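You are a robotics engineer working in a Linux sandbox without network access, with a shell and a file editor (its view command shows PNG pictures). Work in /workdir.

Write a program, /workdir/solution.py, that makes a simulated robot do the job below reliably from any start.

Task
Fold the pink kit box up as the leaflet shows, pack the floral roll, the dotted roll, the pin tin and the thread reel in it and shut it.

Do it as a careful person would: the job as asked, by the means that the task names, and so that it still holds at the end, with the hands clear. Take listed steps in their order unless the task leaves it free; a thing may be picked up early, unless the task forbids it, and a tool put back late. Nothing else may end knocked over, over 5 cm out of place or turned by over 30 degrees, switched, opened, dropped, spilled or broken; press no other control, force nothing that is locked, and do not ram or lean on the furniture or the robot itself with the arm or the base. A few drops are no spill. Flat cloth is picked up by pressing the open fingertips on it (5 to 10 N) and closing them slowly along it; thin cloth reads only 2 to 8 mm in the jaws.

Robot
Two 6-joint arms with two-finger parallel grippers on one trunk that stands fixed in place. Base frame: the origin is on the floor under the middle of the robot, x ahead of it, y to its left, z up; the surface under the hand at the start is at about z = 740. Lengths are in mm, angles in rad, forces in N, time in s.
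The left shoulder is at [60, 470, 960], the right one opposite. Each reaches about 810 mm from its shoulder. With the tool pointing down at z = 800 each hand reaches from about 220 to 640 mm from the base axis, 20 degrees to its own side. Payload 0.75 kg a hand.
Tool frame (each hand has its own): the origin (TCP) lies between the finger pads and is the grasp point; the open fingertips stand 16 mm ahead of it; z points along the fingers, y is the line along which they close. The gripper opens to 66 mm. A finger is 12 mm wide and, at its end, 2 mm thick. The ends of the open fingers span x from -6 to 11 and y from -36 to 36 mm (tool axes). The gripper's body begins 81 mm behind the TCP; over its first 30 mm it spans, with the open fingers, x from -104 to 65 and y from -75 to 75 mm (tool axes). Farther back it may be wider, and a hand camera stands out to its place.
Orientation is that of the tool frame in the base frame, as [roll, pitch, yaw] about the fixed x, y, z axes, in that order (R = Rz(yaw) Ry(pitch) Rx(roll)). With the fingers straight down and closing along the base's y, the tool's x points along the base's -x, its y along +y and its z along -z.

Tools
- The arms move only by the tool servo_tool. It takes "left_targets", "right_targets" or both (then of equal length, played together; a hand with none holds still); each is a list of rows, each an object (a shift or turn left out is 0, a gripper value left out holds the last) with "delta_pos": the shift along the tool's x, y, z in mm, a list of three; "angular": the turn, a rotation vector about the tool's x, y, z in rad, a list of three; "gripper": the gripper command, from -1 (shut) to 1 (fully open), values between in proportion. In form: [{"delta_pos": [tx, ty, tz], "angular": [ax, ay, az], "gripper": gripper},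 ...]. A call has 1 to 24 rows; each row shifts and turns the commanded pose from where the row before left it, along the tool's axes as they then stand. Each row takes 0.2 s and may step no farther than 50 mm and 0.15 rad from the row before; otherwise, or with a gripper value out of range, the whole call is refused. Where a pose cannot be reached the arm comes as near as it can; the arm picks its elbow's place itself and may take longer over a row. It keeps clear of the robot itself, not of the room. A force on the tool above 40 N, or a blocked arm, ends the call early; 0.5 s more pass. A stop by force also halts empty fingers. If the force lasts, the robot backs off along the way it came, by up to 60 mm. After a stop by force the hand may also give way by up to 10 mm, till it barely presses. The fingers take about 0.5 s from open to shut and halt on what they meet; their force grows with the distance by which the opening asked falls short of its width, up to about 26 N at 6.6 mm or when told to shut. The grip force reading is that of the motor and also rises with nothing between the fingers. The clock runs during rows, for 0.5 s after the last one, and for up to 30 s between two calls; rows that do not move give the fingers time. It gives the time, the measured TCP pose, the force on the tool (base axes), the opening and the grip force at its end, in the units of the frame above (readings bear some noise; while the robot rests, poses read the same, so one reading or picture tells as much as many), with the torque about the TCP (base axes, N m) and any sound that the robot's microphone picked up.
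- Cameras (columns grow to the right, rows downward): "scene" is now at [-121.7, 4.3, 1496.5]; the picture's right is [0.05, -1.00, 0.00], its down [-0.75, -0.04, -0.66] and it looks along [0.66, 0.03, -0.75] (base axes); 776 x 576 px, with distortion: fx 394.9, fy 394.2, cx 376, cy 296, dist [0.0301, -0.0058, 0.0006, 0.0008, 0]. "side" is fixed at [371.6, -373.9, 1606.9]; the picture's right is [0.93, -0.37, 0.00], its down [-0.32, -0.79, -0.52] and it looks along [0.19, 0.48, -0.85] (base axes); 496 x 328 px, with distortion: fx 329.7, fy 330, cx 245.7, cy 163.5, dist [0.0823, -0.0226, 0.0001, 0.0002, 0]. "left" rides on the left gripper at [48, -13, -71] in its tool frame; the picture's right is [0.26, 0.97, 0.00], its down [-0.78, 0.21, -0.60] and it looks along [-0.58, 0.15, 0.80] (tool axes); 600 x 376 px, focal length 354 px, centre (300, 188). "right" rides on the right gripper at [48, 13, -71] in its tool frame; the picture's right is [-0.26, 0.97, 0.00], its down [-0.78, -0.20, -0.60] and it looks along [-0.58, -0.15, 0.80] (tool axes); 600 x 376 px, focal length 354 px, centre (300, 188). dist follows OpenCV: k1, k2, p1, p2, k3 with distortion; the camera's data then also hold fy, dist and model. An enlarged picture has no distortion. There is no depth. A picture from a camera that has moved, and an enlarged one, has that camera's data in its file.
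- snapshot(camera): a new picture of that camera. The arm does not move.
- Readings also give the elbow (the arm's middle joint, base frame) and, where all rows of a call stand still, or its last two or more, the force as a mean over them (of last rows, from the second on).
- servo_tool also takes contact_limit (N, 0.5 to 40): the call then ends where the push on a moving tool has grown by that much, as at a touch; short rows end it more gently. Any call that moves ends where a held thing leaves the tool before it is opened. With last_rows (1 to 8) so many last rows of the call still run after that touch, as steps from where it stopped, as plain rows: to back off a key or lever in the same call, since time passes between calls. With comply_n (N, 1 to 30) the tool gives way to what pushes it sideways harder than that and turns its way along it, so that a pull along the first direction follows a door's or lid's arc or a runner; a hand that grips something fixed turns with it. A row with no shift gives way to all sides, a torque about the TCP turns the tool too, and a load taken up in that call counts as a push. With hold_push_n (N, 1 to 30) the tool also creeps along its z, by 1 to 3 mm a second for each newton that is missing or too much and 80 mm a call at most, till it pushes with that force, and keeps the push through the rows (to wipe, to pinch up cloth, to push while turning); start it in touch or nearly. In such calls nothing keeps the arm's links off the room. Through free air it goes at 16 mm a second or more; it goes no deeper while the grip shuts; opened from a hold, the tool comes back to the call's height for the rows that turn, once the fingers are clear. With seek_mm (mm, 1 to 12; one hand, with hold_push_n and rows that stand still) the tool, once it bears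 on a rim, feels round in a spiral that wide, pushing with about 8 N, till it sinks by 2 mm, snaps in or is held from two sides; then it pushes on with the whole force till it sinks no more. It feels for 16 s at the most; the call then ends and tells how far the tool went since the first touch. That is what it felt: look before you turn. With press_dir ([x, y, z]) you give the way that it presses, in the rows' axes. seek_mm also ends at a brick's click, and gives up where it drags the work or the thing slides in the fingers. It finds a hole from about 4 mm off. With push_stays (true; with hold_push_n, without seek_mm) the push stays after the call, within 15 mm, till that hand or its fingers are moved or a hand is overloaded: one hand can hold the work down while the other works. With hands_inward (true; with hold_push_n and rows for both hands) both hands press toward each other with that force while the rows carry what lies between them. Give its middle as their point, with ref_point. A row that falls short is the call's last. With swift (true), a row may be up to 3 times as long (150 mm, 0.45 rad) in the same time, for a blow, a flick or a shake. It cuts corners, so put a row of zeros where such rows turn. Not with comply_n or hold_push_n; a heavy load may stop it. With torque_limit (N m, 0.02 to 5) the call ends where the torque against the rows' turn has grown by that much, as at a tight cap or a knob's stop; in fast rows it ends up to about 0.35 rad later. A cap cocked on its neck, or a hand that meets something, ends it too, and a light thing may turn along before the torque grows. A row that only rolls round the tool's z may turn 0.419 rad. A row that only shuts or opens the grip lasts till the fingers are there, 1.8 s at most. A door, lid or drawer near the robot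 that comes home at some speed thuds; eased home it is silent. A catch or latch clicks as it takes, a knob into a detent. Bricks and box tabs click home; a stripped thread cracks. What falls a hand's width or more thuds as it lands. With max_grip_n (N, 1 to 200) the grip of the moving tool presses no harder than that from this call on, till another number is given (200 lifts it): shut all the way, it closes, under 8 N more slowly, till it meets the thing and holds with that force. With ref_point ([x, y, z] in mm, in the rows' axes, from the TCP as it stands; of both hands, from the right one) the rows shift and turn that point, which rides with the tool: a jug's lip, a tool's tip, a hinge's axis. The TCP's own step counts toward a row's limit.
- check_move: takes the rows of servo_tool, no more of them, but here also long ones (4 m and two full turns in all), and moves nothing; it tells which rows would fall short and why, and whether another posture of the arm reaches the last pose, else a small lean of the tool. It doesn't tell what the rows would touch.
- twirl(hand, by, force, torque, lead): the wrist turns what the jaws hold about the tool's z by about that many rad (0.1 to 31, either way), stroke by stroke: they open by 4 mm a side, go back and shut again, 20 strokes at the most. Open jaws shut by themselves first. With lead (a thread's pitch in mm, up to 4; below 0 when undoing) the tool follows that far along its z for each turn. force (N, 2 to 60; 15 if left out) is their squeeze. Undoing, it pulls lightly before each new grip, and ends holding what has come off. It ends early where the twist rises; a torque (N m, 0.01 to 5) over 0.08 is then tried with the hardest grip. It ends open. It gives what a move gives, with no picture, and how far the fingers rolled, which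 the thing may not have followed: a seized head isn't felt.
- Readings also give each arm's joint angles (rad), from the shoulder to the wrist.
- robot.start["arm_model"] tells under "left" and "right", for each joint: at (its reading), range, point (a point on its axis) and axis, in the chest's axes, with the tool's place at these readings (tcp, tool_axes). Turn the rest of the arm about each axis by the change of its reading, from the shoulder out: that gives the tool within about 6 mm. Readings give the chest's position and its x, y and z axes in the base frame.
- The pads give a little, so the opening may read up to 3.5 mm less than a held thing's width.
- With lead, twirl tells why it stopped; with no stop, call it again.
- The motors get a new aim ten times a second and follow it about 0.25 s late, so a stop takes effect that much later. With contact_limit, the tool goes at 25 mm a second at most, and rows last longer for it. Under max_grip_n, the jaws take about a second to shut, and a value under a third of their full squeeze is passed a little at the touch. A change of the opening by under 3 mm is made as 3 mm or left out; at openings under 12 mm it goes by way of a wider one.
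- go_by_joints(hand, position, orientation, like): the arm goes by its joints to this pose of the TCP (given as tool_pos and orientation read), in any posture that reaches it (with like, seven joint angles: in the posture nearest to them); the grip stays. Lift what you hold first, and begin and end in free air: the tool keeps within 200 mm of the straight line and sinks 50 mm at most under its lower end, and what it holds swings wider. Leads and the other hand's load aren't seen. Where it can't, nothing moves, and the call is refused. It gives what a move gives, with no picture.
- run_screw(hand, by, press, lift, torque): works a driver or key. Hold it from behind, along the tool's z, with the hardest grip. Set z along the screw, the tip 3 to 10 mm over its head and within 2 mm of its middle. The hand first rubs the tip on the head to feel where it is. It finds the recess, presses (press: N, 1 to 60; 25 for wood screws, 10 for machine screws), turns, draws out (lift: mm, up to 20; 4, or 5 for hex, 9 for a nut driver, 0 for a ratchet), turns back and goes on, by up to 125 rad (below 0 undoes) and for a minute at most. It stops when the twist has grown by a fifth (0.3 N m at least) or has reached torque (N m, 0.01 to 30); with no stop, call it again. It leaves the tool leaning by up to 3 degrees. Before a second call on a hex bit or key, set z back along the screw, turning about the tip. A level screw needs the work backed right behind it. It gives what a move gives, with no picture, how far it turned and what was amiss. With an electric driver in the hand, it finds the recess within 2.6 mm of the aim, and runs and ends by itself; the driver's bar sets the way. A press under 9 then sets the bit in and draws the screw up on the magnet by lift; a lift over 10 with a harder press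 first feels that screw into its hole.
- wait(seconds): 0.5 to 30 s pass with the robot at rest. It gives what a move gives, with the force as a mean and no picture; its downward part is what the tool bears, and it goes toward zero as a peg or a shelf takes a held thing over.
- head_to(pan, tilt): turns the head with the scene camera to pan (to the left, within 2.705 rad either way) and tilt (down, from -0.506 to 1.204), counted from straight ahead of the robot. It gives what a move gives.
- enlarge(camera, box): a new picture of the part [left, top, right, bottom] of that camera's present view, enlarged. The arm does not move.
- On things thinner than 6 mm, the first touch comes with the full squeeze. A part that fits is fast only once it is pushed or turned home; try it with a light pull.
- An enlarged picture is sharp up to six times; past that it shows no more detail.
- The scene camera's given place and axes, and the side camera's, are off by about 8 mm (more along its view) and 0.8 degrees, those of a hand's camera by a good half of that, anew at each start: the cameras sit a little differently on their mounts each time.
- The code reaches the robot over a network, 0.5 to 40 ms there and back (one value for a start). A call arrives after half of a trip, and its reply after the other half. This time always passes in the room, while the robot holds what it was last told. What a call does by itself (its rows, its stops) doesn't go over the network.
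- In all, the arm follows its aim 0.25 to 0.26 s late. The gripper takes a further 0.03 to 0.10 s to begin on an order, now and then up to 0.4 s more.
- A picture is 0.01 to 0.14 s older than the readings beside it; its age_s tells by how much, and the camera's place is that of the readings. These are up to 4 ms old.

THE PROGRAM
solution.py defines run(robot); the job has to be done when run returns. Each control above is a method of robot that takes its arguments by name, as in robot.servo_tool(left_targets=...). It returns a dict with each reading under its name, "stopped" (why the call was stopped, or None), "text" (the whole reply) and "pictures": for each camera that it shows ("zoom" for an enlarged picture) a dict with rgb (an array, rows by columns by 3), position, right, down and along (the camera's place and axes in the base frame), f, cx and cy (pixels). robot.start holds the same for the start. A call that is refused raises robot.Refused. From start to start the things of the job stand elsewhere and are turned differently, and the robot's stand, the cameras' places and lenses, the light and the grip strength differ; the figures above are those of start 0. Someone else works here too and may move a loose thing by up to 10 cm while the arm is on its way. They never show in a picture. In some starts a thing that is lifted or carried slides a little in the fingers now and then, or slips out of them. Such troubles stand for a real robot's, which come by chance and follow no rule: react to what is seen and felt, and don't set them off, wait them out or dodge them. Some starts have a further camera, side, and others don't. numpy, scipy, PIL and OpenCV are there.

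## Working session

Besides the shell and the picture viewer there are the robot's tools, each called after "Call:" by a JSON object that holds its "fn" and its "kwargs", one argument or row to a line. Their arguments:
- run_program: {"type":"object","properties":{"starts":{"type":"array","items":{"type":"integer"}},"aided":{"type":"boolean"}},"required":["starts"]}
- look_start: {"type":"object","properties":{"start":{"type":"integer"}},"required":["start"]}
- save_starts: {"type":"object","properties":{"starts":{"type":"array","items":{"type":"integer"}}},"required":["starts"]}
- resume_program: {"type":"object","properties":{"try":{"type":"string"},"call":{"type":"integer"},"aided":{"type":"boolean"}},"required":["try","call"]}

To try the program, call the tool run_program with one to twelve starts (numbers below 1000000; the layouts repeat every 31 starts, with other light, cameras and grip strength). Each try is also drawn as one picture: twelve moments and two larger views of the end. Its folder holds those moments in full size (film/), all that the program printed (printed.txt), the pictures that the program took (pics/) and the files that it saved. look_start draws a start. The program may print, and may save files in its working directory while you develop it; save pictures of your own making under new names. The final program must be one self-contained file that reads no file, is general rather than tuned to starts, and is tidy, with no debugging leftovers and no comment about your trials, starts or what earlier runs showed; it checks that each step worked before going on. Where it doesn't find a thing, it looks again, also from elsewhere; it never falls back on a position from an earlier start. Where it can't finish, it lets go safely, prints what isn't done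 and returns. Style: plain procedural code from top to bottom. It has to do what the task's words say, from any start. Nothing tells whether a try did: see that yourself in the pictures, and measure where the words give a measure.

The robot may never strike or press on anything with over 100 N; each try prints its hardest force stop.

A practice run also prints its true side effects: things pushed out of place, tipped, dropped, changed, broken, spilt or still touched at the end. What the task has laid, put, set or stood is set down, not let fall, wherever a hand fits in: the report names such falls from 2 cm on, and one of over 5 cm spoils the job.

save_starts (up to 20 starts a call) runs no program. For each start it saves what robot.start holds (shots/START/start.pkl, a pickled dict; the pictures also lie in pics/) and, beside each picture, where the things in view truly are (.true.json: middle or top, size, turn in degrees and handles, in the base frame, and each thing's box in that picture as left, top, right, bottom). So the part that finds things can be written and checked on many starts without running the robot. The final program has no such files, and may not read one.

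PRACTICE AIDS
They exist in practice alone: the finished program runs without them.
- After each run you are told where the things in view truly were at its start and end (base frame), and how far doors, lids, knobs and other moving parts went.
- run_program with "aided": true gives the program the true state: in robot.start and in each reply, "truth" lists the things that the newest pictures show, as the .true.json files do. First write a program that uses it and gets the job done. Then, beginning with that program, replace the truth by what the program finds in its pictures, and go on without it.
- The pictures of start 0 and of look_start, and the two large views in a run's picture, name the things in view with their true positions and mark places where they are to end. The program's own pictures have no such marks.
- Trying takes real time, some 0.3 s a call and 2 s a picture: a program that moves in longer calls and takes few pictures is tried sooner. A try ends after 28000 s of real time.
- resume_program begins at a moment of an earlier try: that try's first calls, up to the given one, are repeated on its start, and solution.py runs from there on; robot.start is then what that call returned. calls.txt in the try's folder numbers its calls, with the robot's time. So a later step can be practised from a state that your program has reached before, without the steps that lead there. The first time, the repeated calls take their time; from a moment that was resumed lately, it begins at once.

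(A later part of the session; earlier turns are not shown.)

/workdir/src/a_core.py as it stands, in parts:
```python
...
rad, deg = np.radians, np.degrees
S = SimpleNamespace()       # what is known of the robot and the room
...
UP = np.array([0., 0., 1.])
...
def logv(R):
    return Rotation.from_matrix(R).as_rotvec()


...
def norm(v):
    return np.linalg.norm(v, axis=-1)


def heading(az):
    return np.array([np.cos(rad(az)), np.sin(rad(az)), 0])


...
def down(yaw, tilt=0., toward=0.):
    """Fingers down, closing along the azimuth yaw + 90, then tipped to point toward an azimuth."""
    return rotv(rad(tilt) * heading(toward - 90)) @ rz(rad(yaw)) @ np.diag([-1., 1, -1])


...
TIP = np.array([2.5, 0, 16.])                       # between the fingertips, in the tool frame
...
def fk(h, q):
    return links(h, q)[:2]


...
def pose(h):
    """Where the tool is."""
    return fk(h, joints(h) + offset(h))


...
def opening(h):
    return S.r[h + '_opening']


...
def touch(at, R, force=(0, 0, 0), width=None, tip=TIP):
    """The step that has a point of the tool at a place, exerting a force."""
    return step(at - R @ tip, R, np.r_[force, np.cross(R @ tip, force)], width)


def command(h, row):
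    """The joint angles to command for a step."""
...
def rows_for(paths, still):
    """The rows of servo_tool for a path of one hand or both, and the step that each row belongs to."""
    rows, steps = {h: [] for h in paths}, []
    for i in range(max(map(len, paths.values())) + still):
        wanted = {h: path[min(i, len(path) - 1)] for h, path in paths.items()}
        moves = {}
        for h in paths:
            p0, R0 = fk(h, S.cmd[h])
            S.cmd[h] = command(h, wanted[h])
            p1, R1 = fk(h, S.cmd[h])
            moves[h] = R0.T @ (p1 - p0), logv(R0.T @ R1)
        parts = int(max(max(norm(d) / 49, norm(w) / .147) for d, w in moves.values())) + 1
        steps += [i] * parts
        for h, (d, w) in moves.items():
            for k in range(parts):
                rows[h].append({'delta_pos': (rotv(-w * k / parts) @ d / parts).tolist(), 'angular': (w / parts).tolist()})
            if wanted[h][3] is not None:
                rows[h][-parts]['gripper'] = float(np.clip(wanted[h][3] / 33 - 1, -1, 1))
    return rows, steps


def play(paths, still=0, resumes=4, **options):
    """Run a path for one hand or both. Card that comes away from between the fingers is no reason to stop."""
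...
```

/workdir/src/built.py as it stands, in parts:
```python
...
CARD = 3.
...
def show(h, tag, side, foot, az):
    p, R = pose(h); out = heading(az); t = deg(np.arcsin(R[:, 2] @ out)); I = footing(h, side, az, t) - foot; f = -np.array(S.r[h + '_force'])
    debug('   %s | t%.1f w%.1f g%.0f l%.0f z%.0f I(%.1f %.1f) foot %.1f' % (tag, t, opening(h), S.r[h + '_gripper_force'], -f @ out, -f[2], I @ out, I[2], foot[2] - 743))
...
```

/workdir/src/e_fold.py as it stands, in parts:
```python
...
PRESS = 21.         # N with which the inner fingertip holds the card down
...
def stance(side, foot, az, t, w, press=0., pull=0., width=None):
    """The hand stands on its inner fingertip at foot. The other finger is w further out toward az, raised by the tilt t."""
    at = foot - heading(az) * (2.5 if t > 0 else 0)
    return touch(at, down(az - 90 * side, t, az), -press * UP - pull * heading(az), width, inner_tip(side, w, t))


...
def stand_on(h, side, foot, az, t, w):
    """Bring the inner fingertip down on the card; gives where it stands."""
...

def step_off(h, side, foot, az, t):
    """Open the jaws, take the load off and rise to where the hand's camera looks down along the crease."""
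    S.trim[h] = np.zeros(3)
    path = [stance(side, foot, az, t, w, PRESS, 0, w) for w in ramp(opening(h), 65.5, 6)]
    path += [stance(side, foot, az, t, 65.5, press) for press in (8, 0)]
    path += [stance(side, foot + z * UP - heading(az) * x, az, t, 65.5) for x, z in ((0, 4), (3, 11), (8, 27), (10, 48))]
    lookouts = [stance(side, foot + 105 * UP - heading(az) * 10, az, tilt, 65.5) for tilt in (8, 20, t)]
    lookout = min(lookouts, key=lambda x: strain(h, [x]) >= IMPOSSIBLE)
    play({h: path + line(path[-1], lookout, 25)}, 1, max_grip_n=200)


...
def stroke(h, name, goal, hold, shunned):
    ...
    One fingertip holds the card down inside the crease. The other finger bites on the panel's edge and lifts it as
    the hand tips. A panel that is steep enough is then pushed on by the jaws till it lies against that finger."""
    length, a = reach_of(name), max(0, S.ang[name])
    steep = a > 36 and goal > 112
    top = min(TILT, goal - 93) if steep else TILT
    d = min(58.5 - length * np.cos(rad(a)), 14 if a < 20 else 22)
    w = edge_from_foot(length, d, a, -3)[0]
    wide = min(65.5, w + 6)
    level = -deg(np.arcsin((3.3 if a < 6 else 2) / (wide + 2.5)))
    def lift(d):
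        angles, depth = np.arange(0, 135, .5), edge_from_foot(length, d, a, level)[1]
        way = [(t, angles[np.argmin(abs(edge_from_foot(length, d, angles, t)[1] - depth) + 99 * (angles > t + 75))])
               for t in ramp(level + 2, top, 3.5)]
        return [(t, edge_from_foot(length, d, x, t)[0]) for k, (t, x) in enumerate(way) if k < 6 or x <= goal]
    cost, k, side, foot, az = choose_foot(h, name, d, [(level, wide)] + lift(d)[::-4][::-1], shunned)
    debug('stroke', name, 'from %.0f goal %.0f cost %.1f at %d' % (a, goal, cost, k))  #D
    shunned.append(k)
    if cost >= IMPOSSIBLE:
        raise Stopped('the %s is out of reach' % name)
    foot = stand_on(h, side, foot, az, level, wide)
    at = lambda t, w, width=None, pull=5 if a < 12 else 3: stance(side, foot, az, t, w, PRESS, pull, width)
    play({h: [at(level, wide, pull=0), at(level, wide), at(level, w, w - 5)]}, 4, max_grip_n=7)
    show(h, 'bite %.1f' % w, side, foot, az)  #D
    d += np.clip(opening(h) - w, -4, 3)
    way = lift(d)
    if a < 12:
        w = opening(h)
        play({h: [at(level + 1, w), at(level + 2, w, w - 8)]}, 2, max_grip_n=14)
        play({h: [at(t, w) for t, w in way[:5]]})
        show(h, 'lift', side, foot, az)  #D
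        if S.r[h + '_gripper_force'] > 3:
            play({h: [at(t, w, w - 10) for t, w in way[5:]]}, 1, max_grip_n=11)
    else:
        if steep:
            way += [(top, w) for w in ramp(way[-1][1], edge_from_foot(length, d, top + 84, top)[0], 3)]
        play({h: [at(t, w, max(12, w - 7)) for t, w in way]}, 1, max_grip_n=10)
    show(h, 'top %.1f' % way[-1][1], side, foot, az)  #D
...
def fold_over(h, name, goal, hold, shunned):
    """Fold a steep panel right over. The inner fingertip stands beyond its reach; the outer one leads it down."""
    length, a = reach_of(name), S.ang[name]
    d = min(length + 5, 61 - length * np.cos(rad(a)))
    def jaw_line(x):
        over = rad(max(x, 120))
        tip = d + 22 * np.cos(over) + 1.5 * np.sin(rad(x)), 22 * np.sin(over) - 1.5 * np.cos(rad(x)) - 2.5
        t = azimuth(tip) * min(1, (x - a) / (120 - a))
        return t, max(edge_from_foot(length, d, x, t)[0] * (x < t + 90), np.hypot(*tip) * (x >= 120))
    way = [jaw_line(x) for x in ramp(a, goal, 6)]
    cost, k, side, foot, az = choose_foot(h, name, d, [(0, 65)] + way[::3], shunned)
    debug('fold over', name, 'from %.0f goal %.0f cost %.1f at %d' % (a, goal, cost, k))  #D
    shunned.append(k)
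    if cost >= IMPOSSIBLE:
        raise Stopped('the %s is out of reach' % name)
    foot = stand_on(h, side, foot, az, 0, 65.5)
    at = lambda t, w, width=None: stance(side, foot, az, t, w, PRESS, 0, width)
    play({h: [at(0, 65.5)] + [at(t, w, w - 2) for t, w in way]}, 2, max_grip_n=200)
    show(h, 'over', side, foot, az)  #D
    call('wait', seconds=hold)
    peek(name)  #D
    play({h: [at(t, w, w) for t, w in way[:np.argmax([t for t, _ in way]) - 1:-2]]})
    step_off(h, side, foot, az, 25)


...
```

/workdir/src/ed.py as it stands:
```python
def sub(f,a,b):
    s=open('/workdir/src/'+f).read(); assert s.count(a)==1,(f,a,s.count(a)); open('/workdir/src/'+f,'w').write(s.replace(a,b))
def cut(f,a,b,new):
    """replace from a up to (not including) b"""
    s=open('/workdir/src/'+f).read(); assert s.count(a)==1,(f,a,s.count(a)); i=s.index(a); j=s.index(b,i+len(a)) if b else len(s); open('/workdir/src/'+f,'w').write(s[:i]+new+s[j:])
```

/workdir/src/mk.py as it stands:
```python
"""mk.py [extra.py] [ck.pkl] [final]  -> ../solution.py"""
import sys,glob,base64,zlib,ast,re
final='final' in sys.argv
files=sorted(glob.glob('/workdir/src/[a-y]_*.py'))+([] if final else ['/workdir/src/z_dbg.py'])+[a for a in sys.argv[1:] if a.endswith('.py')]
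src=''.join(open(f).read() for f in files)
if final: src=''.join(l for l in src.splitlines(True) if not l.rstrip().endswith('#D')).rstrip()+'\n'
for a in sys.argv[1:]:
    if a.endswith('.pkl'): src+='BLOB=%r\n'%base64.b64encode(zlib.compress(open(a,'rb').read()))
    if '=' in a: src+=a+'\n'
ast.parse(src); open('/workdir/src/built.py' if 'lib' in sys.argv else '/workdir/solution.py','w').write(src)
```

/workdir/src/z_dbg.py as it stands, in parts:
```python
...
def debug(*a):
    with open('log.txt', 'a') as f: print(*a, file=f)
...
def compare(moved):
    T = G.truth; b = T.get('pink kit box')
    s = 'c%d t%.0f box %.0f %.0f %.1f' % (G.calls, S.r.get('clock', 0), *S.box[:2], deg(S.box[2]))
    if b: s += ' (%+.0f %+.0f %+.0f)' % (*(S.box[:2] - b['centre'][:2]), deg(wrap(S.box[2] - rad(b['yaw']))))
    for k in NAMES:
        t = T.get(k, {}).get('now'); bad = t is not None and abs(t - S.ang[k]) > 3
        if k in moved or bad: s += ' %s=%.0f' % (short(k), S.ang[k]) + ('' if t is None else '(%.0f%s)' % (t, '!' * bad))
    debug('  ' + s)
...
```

```bash
cd /workdir/src; python3 - <<'E'
from ed import *
sub('a_core.py','''            p0, R0 = fk(h, S.cmd[h])
            S.cmd[h] = command(h, wanted[h])
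            p1, R1 = fk(h, S.cmd[h])
            moves[h] = R0.T @ (p1 - p0), logv(R0.T @ R1)
        parts = int(max(max(norm(d) / 49, norm(w) / .147) for d, w in moves.values())) + 1
        steps += [i] * parts
''','''            before, S.cmd[h] = S.cmd[h], command(h, wanted[h])
            (p0, R0), (p1, R1) = fk(h, before), fk(h, S.cmd[h])
            d, w = moves[h] = R0.T @ (p1 - p0), logv(R0.T @ R1)
            parts = max(parts, int(max(norm(d) / 49, norm(w) / .147, abs(S.cmd[h] - before).max() / .22)) + 1)
        steps += [i] * parts
''')
sub('a_core.py','        moves = {}\n','        moves, parts = {}, 1\n')
E
python3 mk.py lib; python3 dry.py 17 23; python3 mk.py
```

```text
===== 17 [339. 295.] -19.0
   !! left raise_panel/stroke/step_off strain 1.30 gap 381 lim 0.49 err 0 jump 0.89
   !! left raise_panel/stroke/step_off strain 1.32 gap 383 lim 0.48 err 0 jump 0.90
   !! left raise_panel/stroke/step_off strain 1.37 gap 383 lim 0.45 err 0 jump 0.91
   done calls 334 t 985 cpu 12
===== 23 [433. 218.] -5.0
   done calls 306 t 912 cpu 6
```

Call:
{"fn": "run_program", "kwargs": {
  "starts": [23,17,0,28],
  "aided": true
}}

```text
start 23: the program crashed; ended at 99 s after 56 calls; force stops 0; side effects: none; picture: runs/059_start23/film.png
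truly, at the start (base frame, mm): pink kit box middle [433.0, 218.0, 741.0], turned -5.0 degrees; floral roll middle [382.0, -68.0, 754.0], turned -16.0 degrees; pink kit box inside top [433.0, 220.0, 743.0], turned -5.0 degrees; dotted roll middle [484.0, -190.0, 754.0], turned 75.0 degrees; pin tin middle [279.0, -169.0, 750.0], turned -100.0 degrees; thread reel middle [299.0, -107.0, 757.0], turned 174.0 degrees; pink kit box left front ear middle [301.0, 127.0, 741.0], turned to -0.0 degrees (shut 90.0, open 0.0); pink kit box inner wall middle [421.0, 68.0, 741.0], turned to 0.0 degrees (shut 90.0, open 0.0); pink kit box left side middle [309.0, 228.0, 741.0], turned to 0.0 degrees (shut 90.0, open 0.0); pink kit box wall top middle [423.0, 94.0, 741.0], turned to -0.0 degrees (shut 90.0, open 0.0); pink kit box front wall middle [425.0, 119.0, 741.0], turned to -0.0 degrees (shut 90.0, open 0.0); pink kit box left back ear middle [317.0, 327.0, 741.0], turned to 0.0 degrees (shut 90.0, open 0.0); pink kit box right front ear middle [548.0, 107.0, 741.0], turned to -0.0 degrees (shut 90.0, open 0.0); pink kit box back wall middle [440.0, 317.0, 741.0], turned to -0.0 degrees (shut 90.0, open 0.0)
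truly, at the end (base frame, mm): pink kit box middle [431.0, 218.0, 742.0], turned -5.0 degrees; floral roll middle [382.0, -68.0, 754.0], turned -16.0 degrees; pink kit box inside top [431.0, 220.0, 743.0], turned -5.0 degrees; dotted roll middle [484.0, -190.0, 754.0], turned 75.0 degrees; pin tin middle [279.0, -169.0, 750.0], turned -100.0 degrees; thread reel middle [299.0, -107.0, 757.0], turned 174.0 degrees; pink kit box left side middle [310.0, 228.0, 751.0], turned to 25.6 degrees (shut 90.0, open 0.0); pink kit box left front ear middle [301.0, 127.0, 751.0], turned to 0.0 degrees (shut 90.0, open 0.0); pink kit box left back ear middle [318.0, 327.0, 751.0], turned to 0.0 degrees (shut 90.0, open 0.0); pink kit box front wall middle [423.0, 119.0, 742.0], turned to 0.0 degrees (shut 90.0, open 0.0); pink kit box back wall middle [440.0, 317.0, 742.0], turned to -0.0 degrees (shut 90.0, open 0.0); pink kit box wall top middle [421.0, 93.0, 742.0], turned to -0.0 degrees (shut 90.0, open 0.0); pink kit box inner wall middle [418.0, 68.0, 742.0], turned to -0.0 degrees (shut 90.0, open 0.0); pink kit box left lid wing middle [334.0, 423.0, 742.0], turned to 0.0 degrees (shut 90.0, open 0.0); pink kit box lid middle [448.0, 411.0, 742.0], turned to 0.0 degrees (shut 90.0, open 0.0); pink kit box right side middle [555.0, 208.0, 742.0], turned to 0.0 degrees (shut 90.0, open 0.0)
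truly, parts that move: pink kit box left front ear turns from 90 (shut) to 0 (open) degrees: -0 at the start, -0 to -0 on the way, 0 at the end; pink kit box inner wall turns from 90 (shut) to 0 (open) degrees: 0 at the start, 0 to 0 on the way, -0 at the end; pink kit box left side turns from 90 (shut) to 0 (open) degrees: 0 at the start, 0 to 58.6 on the way, 25.6 at the end; pink kit box wall top turns from 90 (shut) to 0 (open) degrees: -0 at the start, -0 to -0 on the way, -0 at the end; pink kit box front wall turns from 90 (shut) to 0 (open) degrees: -0 at the start, -0 to -0 on the way, 0 at the end; pink kit box left back ear turns from 90 (shut) to 0 (open) degrees: 0 at the start, 0 to 0 on the way, 0 at the end; pink kit box right front ear turns from 90 (shut) to 0 (open) degrees: -0 at the start, -0 to -0 on the way, -0 at the end; pink kit box back wall turns from 90 (shut) to 0 (open) degrees: -0 at the start, -0 to -0 on the way, -0 at the end
Traceback (most recent call last):
  File "solution.py", line 1713, in run
    work()
    ~~~~^^
  File "solution.py", line 1365, in fold_sides
    raise_panel(first, 68, 86)
    ~~~~~~~~~~~^^^^^^^^^^^^^^^
  File "solution.py", line 1263, in raise_panel
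    look({name: (max(0, a - 12), min(130, a + 70))}, ['left'])
    ~~~~^^^^^^^^^^^^^^^^^^^^^^^^^^^^^^^^^^^^^^^^^^^^^^^^^^^^^^
  File "solution.py", line 777, in look
    compare(moved)  #D
    ~~~~~~~^^^^^^^
  File "solution.py", line 1741, in compare
    if k in moved or bad: s += ' %s=%.0f' % (short(k), S.ang[k]) + ('' if t is None else '(%.0f%s)' % (t, '!' * bad))
                                                                                                          ~~~~^~~~~
TypeError: can't multiply sequence by non-int of type 'numpy.bool'

start 17: the program crashed; ended at 106 s after 57 calls; force stops 0; side effects: none; picture: runs/059_start17/film.png
truly, at the start (base frame, mm): pink kit box middle [339.0, 295.0, 741.0], turned -19.0 degrees; floral roll middle [448.0, 28.0, 754.0], turned -97.0 degrees; pink kit box inside top [340.0, 297.0, 743.0], turned -19.0 degrees; dotted roll middle [428.0, -77.0, 754.0], turned 6.0 degrees; pin tin middle [329.0, -104.0, 750.0], turned -64.0 degrees; thread reel middle [261.0, -6.0, 757.0], turned -179.0 degrees; pink kit box back wall middle [371.0, 389.0, 741.0], turned to -0.0 degrees (shut 90.0, open 0.0); pink kit box right back ear middle [489.0, 349.0, 741.0], turned to 0.0 degrees (shut 90.0, open 0.0); pink kit box right lid wing middle [511.0, 444.0, 741.0], turned to 0.0 degrees (shut 90.0, open 0.0); pink kit box lid middle [402.0, 478.0, 741.0], turned to 0.0 degrees (shut 90.0, open 0.0); pink kit box right side middle [457.0, 255.0, 741.0], turned to 0.0 degrees (shut 90.0, open 0.0); pink kit box lid flap middle [430.0, 563.0, 741.0], turned to 0.0 degrees (shut 90.0, open 0.0); pink kit box left lid wing middle [295.0, 518.0, 741.0], turned to 0.0 degrees (shut 90.0, open 0.0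); pink kit box left back ear middle [254.0, 429.0, 741.0], turned to 0.0 degrees (shut 90.0, open 0.0); pink kit box left side middle [222.0, 335.0, 741.0], turned to 0.0 degrees (shut 90.0, open 0.0); pink kit box inner wall middle [291.0, 153.0, 741.0], turned to 0.0 degrees (shut 90.0, open 0.0)
truly, at the end (base frame, mm): pink kit box middle [334.0, 298.0, 742.0], turned -19.0 degrees; floral roll middle [448.0, 28.0, 754.0], turned -97.0 degrees; pink kit box inside top [334.0, 299.0, 743.0], turned -19.0 degrees; dotted roll middle [428.0, -77.0, 754.0], turned 6.0 degrees; pin tin middle [329.0, -104.0, 750.0], turned -64.0 degrees; thread reel middle [261.0, -6.0, 757.0], turned -179.0 degrees; pink kit box right side middle [452.0, 258.0, 743.0], turned to 4.6 degrees (shut 90.0, open 0.0); pink kit box right front ear middle [419.0, 162.0, 743.0], turned to 0.0 degrees (shut 90.0, open 0.0); pink kit box right back ear middle [483.0, 352.0, 743.0], turned to 0.0 degrees (shut 90.0, open 0.0); pink kit box front wall middle [302.0, 203.0, 742.0], turned to 0.1 degrees (shut 90.0, open 0.0); pink kit box wall top middle [294.0, 179.0, 742.0], turned to -0.0 degrees (shut 90.0, open 0.0); pink kit box inner wall middle [286.0, 155.0, 742.0], turned to -0.0 degrees (shut 90.0, open 0.0); pink kit box back wall middle [365.0, 392.0, 742.0], turned to -0.0 degrees (shut 90.0, open 0.0); pink kit box right lid wing middle [504.0, 447.0, 742.0], turned to 0.0 degrees (shut 90.0, open 0.0); pink kit box left side middle [216.0, 337.0, 742.0], turned to 0.0 degrees (shut 90.0, open 0.0); pink kit box left front ear middle [184.0, 240.0, 742.0], turned to 0.0 degrees (shut 90.0, open 0.0)
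truly, parts that move: pink kit box back wall turns from 90 (shut) to 0 (open) degrees: -0 at the start, -0 to -0 on the way, -0 at the end; pink kit box right back ear turns from 90 (shut) to 0 (open) degrees: 0 at the start, 0 to 0 on the way, 0 at the end; pink kit box right lid wing turns from 90 (shut) to 0 (open) degrees: 0 at the start, 0 to 0 on the way, 0 at the end; pink kit box lid turns from 90 (shut) to 0 (open) degrees: 0 at the start, 0 to 0 on the way, -0 at the end; pink kit box right side turns from 90 (shut) to 0 (open) degrees: 0 at the start, 0 to 21.4 on the way, 4.6 at the end; pink kit box lid flap turns from 90 (shut) to 0 (open) degrees: 0 at the start, 0 to 0 on the way, 0 at the end; pink kit box left lid wing turns from 90 (shut) to 0 (open) degrees: 0 at the start, 0 to 0 on the way, 0 at the end; pink kit box left back ear turns from 90 (shut) to 0 (open) degrees: 0 at the start, 0 to 0 on the way, 0 at the end
Traceback (most recent call last):
  File "solution.py", line 1713, in run
    work()
    ~~~~^^
  File "solution.py", line 1365, in fold_sides
    raise_panel(first, 68, 86)
    ~~~~~~~~~~~^^^^^^^^^^^^^^^
  File "solution.py", line 1263, in raise_panel
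    look({name: (max(0, a - 12), min(130, a + 70))}, ['left'])
    ~~~~^^^^^^^^^^^^^^^^^^^^^^^^^^^^^^^^^^^^^^^^^^^^^^^^^^^^^^
  File "solution.py", line 777, in look
    compare(moved)  #D
    ~~~~~~~^^^^^^^
  File "solution.py", line 1741, in compare
    if k in moved or bad: s += ' %s=%.0f' % (short(k), S.ang[k]) + ('' if t is None else '(%.0f%s)' % (t, '!' * bad))
                                                                                                          ~~~~^~~~~
TypeError: can't multiply sequence by non-int of type 'numpy.bool'

start 0: the program crashed; ended at 93 s after 54 calls; force stops 0; side effects: none; picture: runs/059_start0/film.png
truly, at the start (base frame, mm): pink kit box middle [550.0, 267.0, 741.0], turned 4.0 degrees; floral roll middle [587.0, -66.0, 754.0], turned -55.0 degrees; pink kit box inside top [550.0, 269.0, 743.0], turned 4.0 degrees; dotted roll middle [597.0, -192.0, 754.0], turned -45.0 degrees; pin tin middle [416.0, -183.0, 750.0], turned -107.0 degrees; thread reel middle [486.0, -79.0, 757.0], turned -180.0 degrees; pink kit box left side middle [426.0, 258.0, 741.0], turned to 0.0 degrees (shut 90.0, open 0.0); pink kit box left front ear middle [434.0, 156.0, 741.0], turned to -0.0 degrees (shut 90.0, open 0.0); pink kit box left back ear middle [419.0, 356.0, 741.0], turned to 0.0 degrees (shut 90.0, open 0.0); pink kit box front wall middle [557.0, 168.0, 741.0], turned to -0.0 degrees (shut 90.0, open 0.0); pink kit box wall top middle [559.0, 142.0, 741.0], turned to -0.0 degrees (shut 90.0, open 0.0); pink kit box inner wall middle [561.0, 117.0, 741.0], turned to 0.0 degrees (shut 90.0, open 0.0); pink kit box back wall middle [543.0, 366.0, 741.0], turned to -0.0 degrees (shut 90.0, open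 0.0); pink kit box left lid wing middle [422.0, 454.0, 741.0], turned to 0.0 degrees (shut 90.0, open 0.0); pink kit box right side middle [674.0, 276.0, 741.0], turned to 0.0 degrees (shut 90.0, open 0.0); pink kit box lid middle [536.0, 460.0, 741.0], turned to 0.0 degrees (shut 90.0, open 0.0)
truly, at the end (base frame, mm): pink kit box middle [549.0, 267.0, 742.0], turned 4.0 degrees; floral roll middle [587.0, -66.0, 754.0], turned -55.0 degrees; pink kit box inside top [549.0, 269.0, 743.0], turned 4.0 degrees; dotted roll middle [597.0, -192.0, 754.0], turned -45.0 degrees; pin tin middle [416.0, -183.0, 750.0], turned -107.0 degrees; thread reel middle [486.0, -79.0, 757.0], turned -180.0 degrees; pink kit box left side middle [425.0, 258.0, 742.0], turned to 0.7 degrees (shut 90.0, open 0.0); pink kit box left back ear middle [418.0, 356.0, 742.0], turned to 0.0 degrees (shut 90.0, open 0.0); pink kit box back wall middle [542.0, 366.0, 742.0], turned to 0.0 degrees (shut 90.0, open 0.0); pink kit box left front ear middle [432.0, 156.0, 742.0], turned to 0.0 degrees (shut 90.0, open 0.0); pink kit box left lid wing middle [421.0, 454.0, 742.0], turned to 0.0 degrees (shut 90.0, open 0.0); pink kit box front wall middle [556.0, 168.0, 742.0], turned to 0.0 degrees (shut 90.0, open 0.0); pink kit box lid middle [535.0, 460.0, 742.0], turned to -0.0 degrees (shut 90.0, open 0.0); pink kit box wall top middle [558.0, 142.0, 742.0], turned to -0.0 degrees (shut 90.0, open 0.0); pink kit box inner wall middle [560.0, 117.0, 742.0], turned to -0.0 degrees (shut 90.0, open 0.0); pink kit box right side middle [673.0, 276.0, 742.0], turned to 0.0 degrees (shut 90.0, open 0.0)
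truly, parts that move: pink kit box left side turns from 90 (shut) to 0 (open) degrees: 0 at the start, 0 to 0.7 on the way, 0.7 at the end; pink kit box left front ear turns from 90 (shut) to 0 (open) degrees: -0 at the start, -0 to -0 on the way, 0 at the end; pink kit box left back ear turns from 90 (shut) to 0 (open) degrees: 0 at the start, 0 to 0 on the way, 0 at the end; pink kit box front wall turns from 90 (shut) to 0 (open) degrees: -0 at the start, -0 to -0 on the way, 0 at the end; pink kit box wall top turns from 90 (shut) to 0 (open) degrees: -0 at the start, -0 to -0 on the way, -0 at the end; pink kit box inner wall turns from 90 (shut) to 0 (open) degrees: 0 at the start, 0 to 0 on the way, -0 at the end; pink kit box back wall turns from 90 (shut) to 0 (open) degrees: -0 at the start, -0 to -0 on the way, 0 at the end; pink kit box left lid wing turns from 90 (shut) to 0 (open) degrees: 0 at the start, 0 to 0 on the way, 0 at the end
Traceback (most recent call last):
  File "solution.py", line 1713, in run
    work()
    ~~~~^^
  File "solution.py", line 1365, in fold_sides
    raise_panel(first, 68, 86)
    ~~~~~~~~~~~^^^^^^^^^^^^^^^
  File "solution.py", line 1263, in raise_panel
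    look({name: (max(0, a - 12), min(130, a + 70))}, ['left'])
    ~~~~^^^^^^^^^^^^^^^^^^^^^^^^^^^^^^^^^^^^^^^^^^^^^^^^^^^^^^
  File "solution.py", line 777, in look
    compare(moved)  #D
    ~~~~~~~^^^^^^^
  File "solution.py", line 1741, in compare
    if k in moved or bad: s += ' %s=%.0f' % (short(k), S.ang[k]) + ('' if t is None else '(%.0f%s)' % (t, '!' * bad))
                                                                                                          ~~~~^~~~~
TypeError: can't multiply sequence by non-int of type 'numpy.bool'

start 28: the program crashed; ended at 91 s after 54 calls; force stops 0; side effects: none; picture: runs/059_start28/film.png
truly, at the start (base frame, mm): pink kit box middle [407.0, 340.0, 741.0], turned -93.0 degrees; floral roll middle [470.0, 33.0, 754.0], turned 46.0 degrees; pink kit box inside top [409.0, 340.0, 743.0], turned -93.0 degrees; dotted roll middle [471.0, -60.0, 754.0], turned 83.0 degrees; pin tin middle [362.0, -104.0, 750.0], turned -74.0 degrees; thread reel middle [320.0, -5.0, 757.0], turned -151.0 degrees; pink kit box front wall middle [308.0, 345.0, 741.0], turned to -0.0 degrees (shut 90.0, open 0.0); pink kit box wall top middle [282.0, 346.0, 741.0], turned to -0.0 degrees (shut 90.0, open 0.0); pink kit box inner wall middle [257.0, 347.0, 741.0], turned to 0.0 degrees (shut 90.0, open 0.0); pink kit box left front ear middle [312.0, 469.0, 741.0], turned to -0.0 degrees (shut 90.0, open 0.0); pink kit box left side middle [413.0, 464.0, 741.0], turned to 0.0 degrees (shut 90.0, open 0.0); pink kit box right front ear middle [299.0, 221.0, 741.0], turned to -0.0 degrees (shut 90.0, open 0.0); pink kit box right side middle [401.0, 216.0, 741.0], turned to 0.0 degrees (shut 90.0, open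 0.0); pink kit box back wall middle [506.0, 335.0, 741.0], turned to -0.0 degrees (shut 90.0, open 0.0); pink kit box left back ear middle [512.0, 459.0, 741.0], turned to 0.0 degrees (shut 90.0, open 0.0); pink kit box right back ear middle [500.0, 211.0, 741.0], turned to 0.0 degrees (shut 90.0, open 0.0)
truly, at the end (base frame, mm): pink kit box middle [407.0, 341.0, 742.0], turned -93.0 degrees; floral roll middle [470.0, 33.0, 754.0], turned 46.0 degrees; pink kit box inside top [408.0, 341.0, 743.0], turned -93.0 degrees; dotted roll middle [471.0, -60.0, 754.0], turned 83.0 degrees; pin tin middle [362.0, -104.0, 750.0], turned -74.0 degrees; thread reel middle [320.0, -5.0, 757.0], turned -151.0 degrees; pink kit box left side middle [413.0, 465.0, 742.0], turned to 0.0 degrees (shut 90.0, open 0.0); pink kit box left back ear middle [511.0, 460.0, 742.0], turned to 0.0 degrees (shut 90.0, open 0.0); pink kit box left front ear middle [311.0, 470.0, 742.0], turned to 0.0 degrees (shut 90.0, open 0.0); pink kit box back wall middle [506.0, 336.0, 742.0], turned to -0.0 degrees (shut 90.0, open 0.0); pink kit box front wall middle [307.0, 346.0, 742.0], turned to 0.0 degrees (shut 90.0, open 0.0); pink kit box wall top middle [282.0, 347.0, 742.0], turned to 0.0 degrees (shut 90.0, open 0.0); pink kit box inner wall middle [256.0, 348.0, 742.0], turned to -0.0 degrees (shut 90.0, open 0.0); pink kit box left lid wing middle [608.0, 446.0, 742.0], turned to 0.0 degrees (shut 90.0, open 0.0); pink kit box lid middle [600.0, 332.0, 742.0], turned to 0.0 degrees (shut 90.0, open 0.0); pink kit box right side middle [401.0, 217.0, 742.0], turned to 0.0 degrees (shut 90.0, open 0.0)
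truly, parts that move: pink kit box front wall turns from 90 (shut) to 0 (open) degrees: -0 at the start, -0 to -0 on the way, 0 at the end; pink kit box wall top turns from 90 (shut) to 0 (open) degrees: -0 at the start, -0 to -0 on the way, 0 at the end; pink kit box inner wall turns from 90 (shut) to 0 (open) degrees: 0 at the start, 0 to 0 on the way, -0 at the end; pink kit box left front ear turns from 90 (shut) to 0 (open) degrees: -0 at the start, -0 to -0 on the way, 0 at the end; pink kit box left side turns from 90 (shut) to 0 (open) degrees: 0 at the start, 0 to 0 on the way, 0 at the end; pink kit box right front ear turns from 90 (shut) to 0 (open) degrees: -0 at the start, -0 to -0 on the way, -0 at the end; pink kit box right side turns from 90 (shut) to 0 (open) degrees: 0 at the start, 0 to 0 on the way, 0 at the end; pink kit box back wall turns from 90 (shut) to 0 (open) degrees: -0 at the start, -0 to -0 on the way, -0 at the end
Traceback (most recent call last):
  File "solution.py", line 1713, in run
    work()
    ~~~~^^
  File "solution.py", line 1365, in fold_sides
    raise_panel(first, 68, 86)
    ~~~~~~~~~~~^^^^^^^^^^^^^^^
  File "solution.py", line 1263, in raise_panel
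    look({name: (max(0, a - 12), min(130, a + 70))}, ['left'])
    ~~~~^^^^^^^^^^^^^^^^^^^^^^^^^^^^^^^^^^^^^^^^^^^^^^^^^^^^^^
  File "solution.py", line 777, in look
    compare(moved)  #D
    ~~~~~~~^^^^^^^
  File "solution.py", line 1741, in compare
    if k in moved or bad: s += ' %s=%.0f' % (short(k), S.ang[k]) + ('' if t is None else '(%.0f%s)' % (t, '!' * bad))
                                                                                                          ~~~~^~~~~
TypeError: can't multiply sequence by non-int of type 'numpy.bool'
```

```bash
cd /workdir/src; python3 - <<'E'
from ed import *
sub('z_dbg.py',"bad = t is not None and abs(t - S.ang[k]) > 3","bad = bool(t is not None and abs(t - S.ang[k]) > 3)")
open('z_dbg.py','a').write('''def guarded(f):
    def g(robot):
        import traceback
        try: f(robot)
        except Exception: debug(traceback.format_exc()[-900:]); print('CRASH')
    return g
''')
s=open('mk.py').read().replace("for a in sys.argv[1:]:\n","if not final: src+='run=guarded(run)\\n'\nfor a in sys.argv[1:]:\n"); open('mk.py','w').write(s)
E
cd ../runs; for s in 23 17 0 28; do echo "#### $s"; grep -v shares 059_start$s/log.txt | tail -n +10; done
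```

```text
#### 23
  c37 t65 box 439 216 -4.2 (+6 -2 +1)
  c40 t69 box 439 218 -4.4 (+6 -0 +1)
  c44 t77 box 439 217 -4.7 (+6 -1 +0)
   fingers right 0.21037076261380683
room 243.0 -450.0 (np.float64(688.0), np.float64(-66.0), np.float64(405.0))
== survey done: call 45, clock 80, real 111 | 
stroke left side from 0 goal 137 cost 1.2 at 0
   bite 58.6 | t-2.7 w56.2 g12 l7 z29 I(2.4 -0.3) foot 2.4
   lift | t16.3 w54.7 g12 l11 z24 I(2.2 -0.4) foot 2.4
   top 51.5 | t43.8 w50.0 g10 l12 z28 I(1.9 -0.7) foot 2.4
     peek c53 Lside=59
#### 17
  c37 t68 box 346 295 -18.8 (+7 -0 +0)
  c40 t73 box 346 295 -18.8 (+7 -0 +0)
  c44 t79 box 347 296 -18.9 (+8 +1 +0)
   fingers right 0.2296410117909955
room 243.0 -351.0 (np.float64(646.0), np.float64(-15.0), np.float64(405.0))
== survey done: call 45, clock 83, real 119 | 
stroke right side from 0 goal 137 cost 1.6 at 1
   bite 58.6 | t-2.6 w58.2 g4 l5 z20 I(2.4 -0.3) foot 2.5
   lift | t15.3 w52.2 g5 l10 z17 I(0.1 -0.4) foot 2.5
   top 52.5 | t42.3 w41.9 g0 l10 z19 I(-0.2 -0.7) foot 2.5
     peek c53 Rside=5
#### 0
  c36 t61 box 551 263 4.4 (+1 -4 +0)
  c40 t67 box 550 265 4.2 (+0 -2 +0)
  c43 t72 box 551 266 4.2 (+1 -1 +0)
   fingers right 0.37963846906773574
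room 306.0 -444.0 (np.float64(829.0), np.float64(-111.0), np.float64(348.0))
== survey done: call 44, clock 76, real 107 | 
stroke left side from 0 goal 137 cost 1.7 at 2
   bite 58.6 | t-2.6 w62.4 g5 l5 z25 I(1.8 -0.1) foot 1.2
   lift | t15.7 w52.4 g0 l6 z23 I(2.2 -0.3) foot 1.2
   top 54.5 | t15.7 w52.4 g0 l6 z23 I(2.2 -0.3) foot 1.2
     peek c51 
#### 28
  c36 t64 box 415 340 -93.0 (+8 +0 -0)
  c40 t70 box 415 340 -92.9 (+8 +0 +0)
  c43 t75 box 415 341 -92.9 (+8 +1 +0)
   fingers right 0.15360448942390073
room 243.0 -348.0 (np.float64(742.0), np.float64(84.0), np.float64(567.0))
== survey done: call 44, clock 78, real 109 | 
stroke left side from 0 goal 137 cost 1.0 at 0
   bite 58.6 | t-2.5 w65.1 g6 l9 z27 I(1.1 -0.0) foot 1.1
   lift | t15.9 w56.7 g0 l7 z24 I(1.9 -0.2) foot 1.1
   top 54.4 | t15.9 w56.7 g0 l7 z24 I(1.9 -0.2) foot 1.1
     peek c51 
```

```bash
cd /workdir/src; python3 - <<'E'
from ed import *
sub('e_fold.py','''def step_off(''','''def grazing_tilt(h, side, foot, az, w):
    """The tilt at which the outer fingertip all but touches the table, felt by standing on that finger."""
    tip, at, R = TIP + [0, side * (w / 2 + 2.5), 0], foot + heading(az) * (w + 2.5), down(az - 90 * side, -6, az)
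    play({h: [touch(at + UP, R, tip=tip)] + [touch(at - CARD * UP, R, -f * UP, tip=tip) for f in (6, 11)]}, 1)
    p, R = pose(h)
    tilt = -deg(np.arcsin((foot[2] - (p + R @ tip)[2] - .4) / (w + 2.5)))
    debug('   grazing %.1f' % tilt)  #D
    return np.clip(tilt, -4.5, -.5)


def bear_down(h, side, foot, az, t, w):
    """Load the inner fingertip. Gives the force to ask for, so that the arm reads as it should."""
    play({h: [stance(side, foot, az, t, w, press) for press in (8, PRESS)]}, 2)
    debug('   bears %.0f' % S.r[h + '_force'][2])  #D
    return PRESS + np.clip(PRESS + 7 - S.r[h + '_force'][2], -5, 9)


def step_off(''')
cut('e_fold.py','''    foot = stand_on(h, side, foot, az, level, wide)
''','''    show(h, 'bite''','''    foot = stand_on(h, side, foot, az, 0 if a < 3 else level, wide)
    if a < 3:
        level = grazing_tilt(h, side, foot, az, wide)
    press = bear_down(h, side, foot, az, level, wide)
    at = lambda t, w, width=None: stance(side, foot, az, t, w, press, 5 if a < 12 else 3, width)
    play({h: [at(level, wide), at(level, w, w - 5)]}, 4, max_grip_n=7)
''')
sub('e_fold.py','''        w = opening(h)
        play({h: [at(level + 1, w), at(level + 2, w, w - 8)]}, 2, max_grip_n=14)
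''','''        w = min(opening(h), w + 3)
        play({h: [at(level + t, w, w - 9) for t in (0, 0, .4, .8, 1.3, 2)]}, 1, max_grip_n=14)
''')
sub('e_fold.py','''    at = lambda t, w, width=None: stance(side, foot, az, t, w, PRESS, 0, width)
    play({h: [at(0, 65.5)] + [at(t, w, w - 2) for t, w in way]}, 2, max_grip_n=200)''','''    press = bear_down(h, side, foot, az, 0, 65.5)
    at = lambda t, w, width=None: stance(side, foot, az, t, w, press, 0, width)
    play({h: [at(t, w, w - 2) for t, w in way]}, 2, max_grip_n=200)''')
sub('e_fold.py',"level = -deg(np.arcsin((3.3 if a < 6 else 2) / (wide + 2.5)))","level = -2.2 if a < 6 else -1.7")
E
python3 mk.py lib; python3 dry.py 23; python3 mk.py
```

```text
===== 23 [433. 218.] -5.0
   done calls 327 t 940 cpu 7
```

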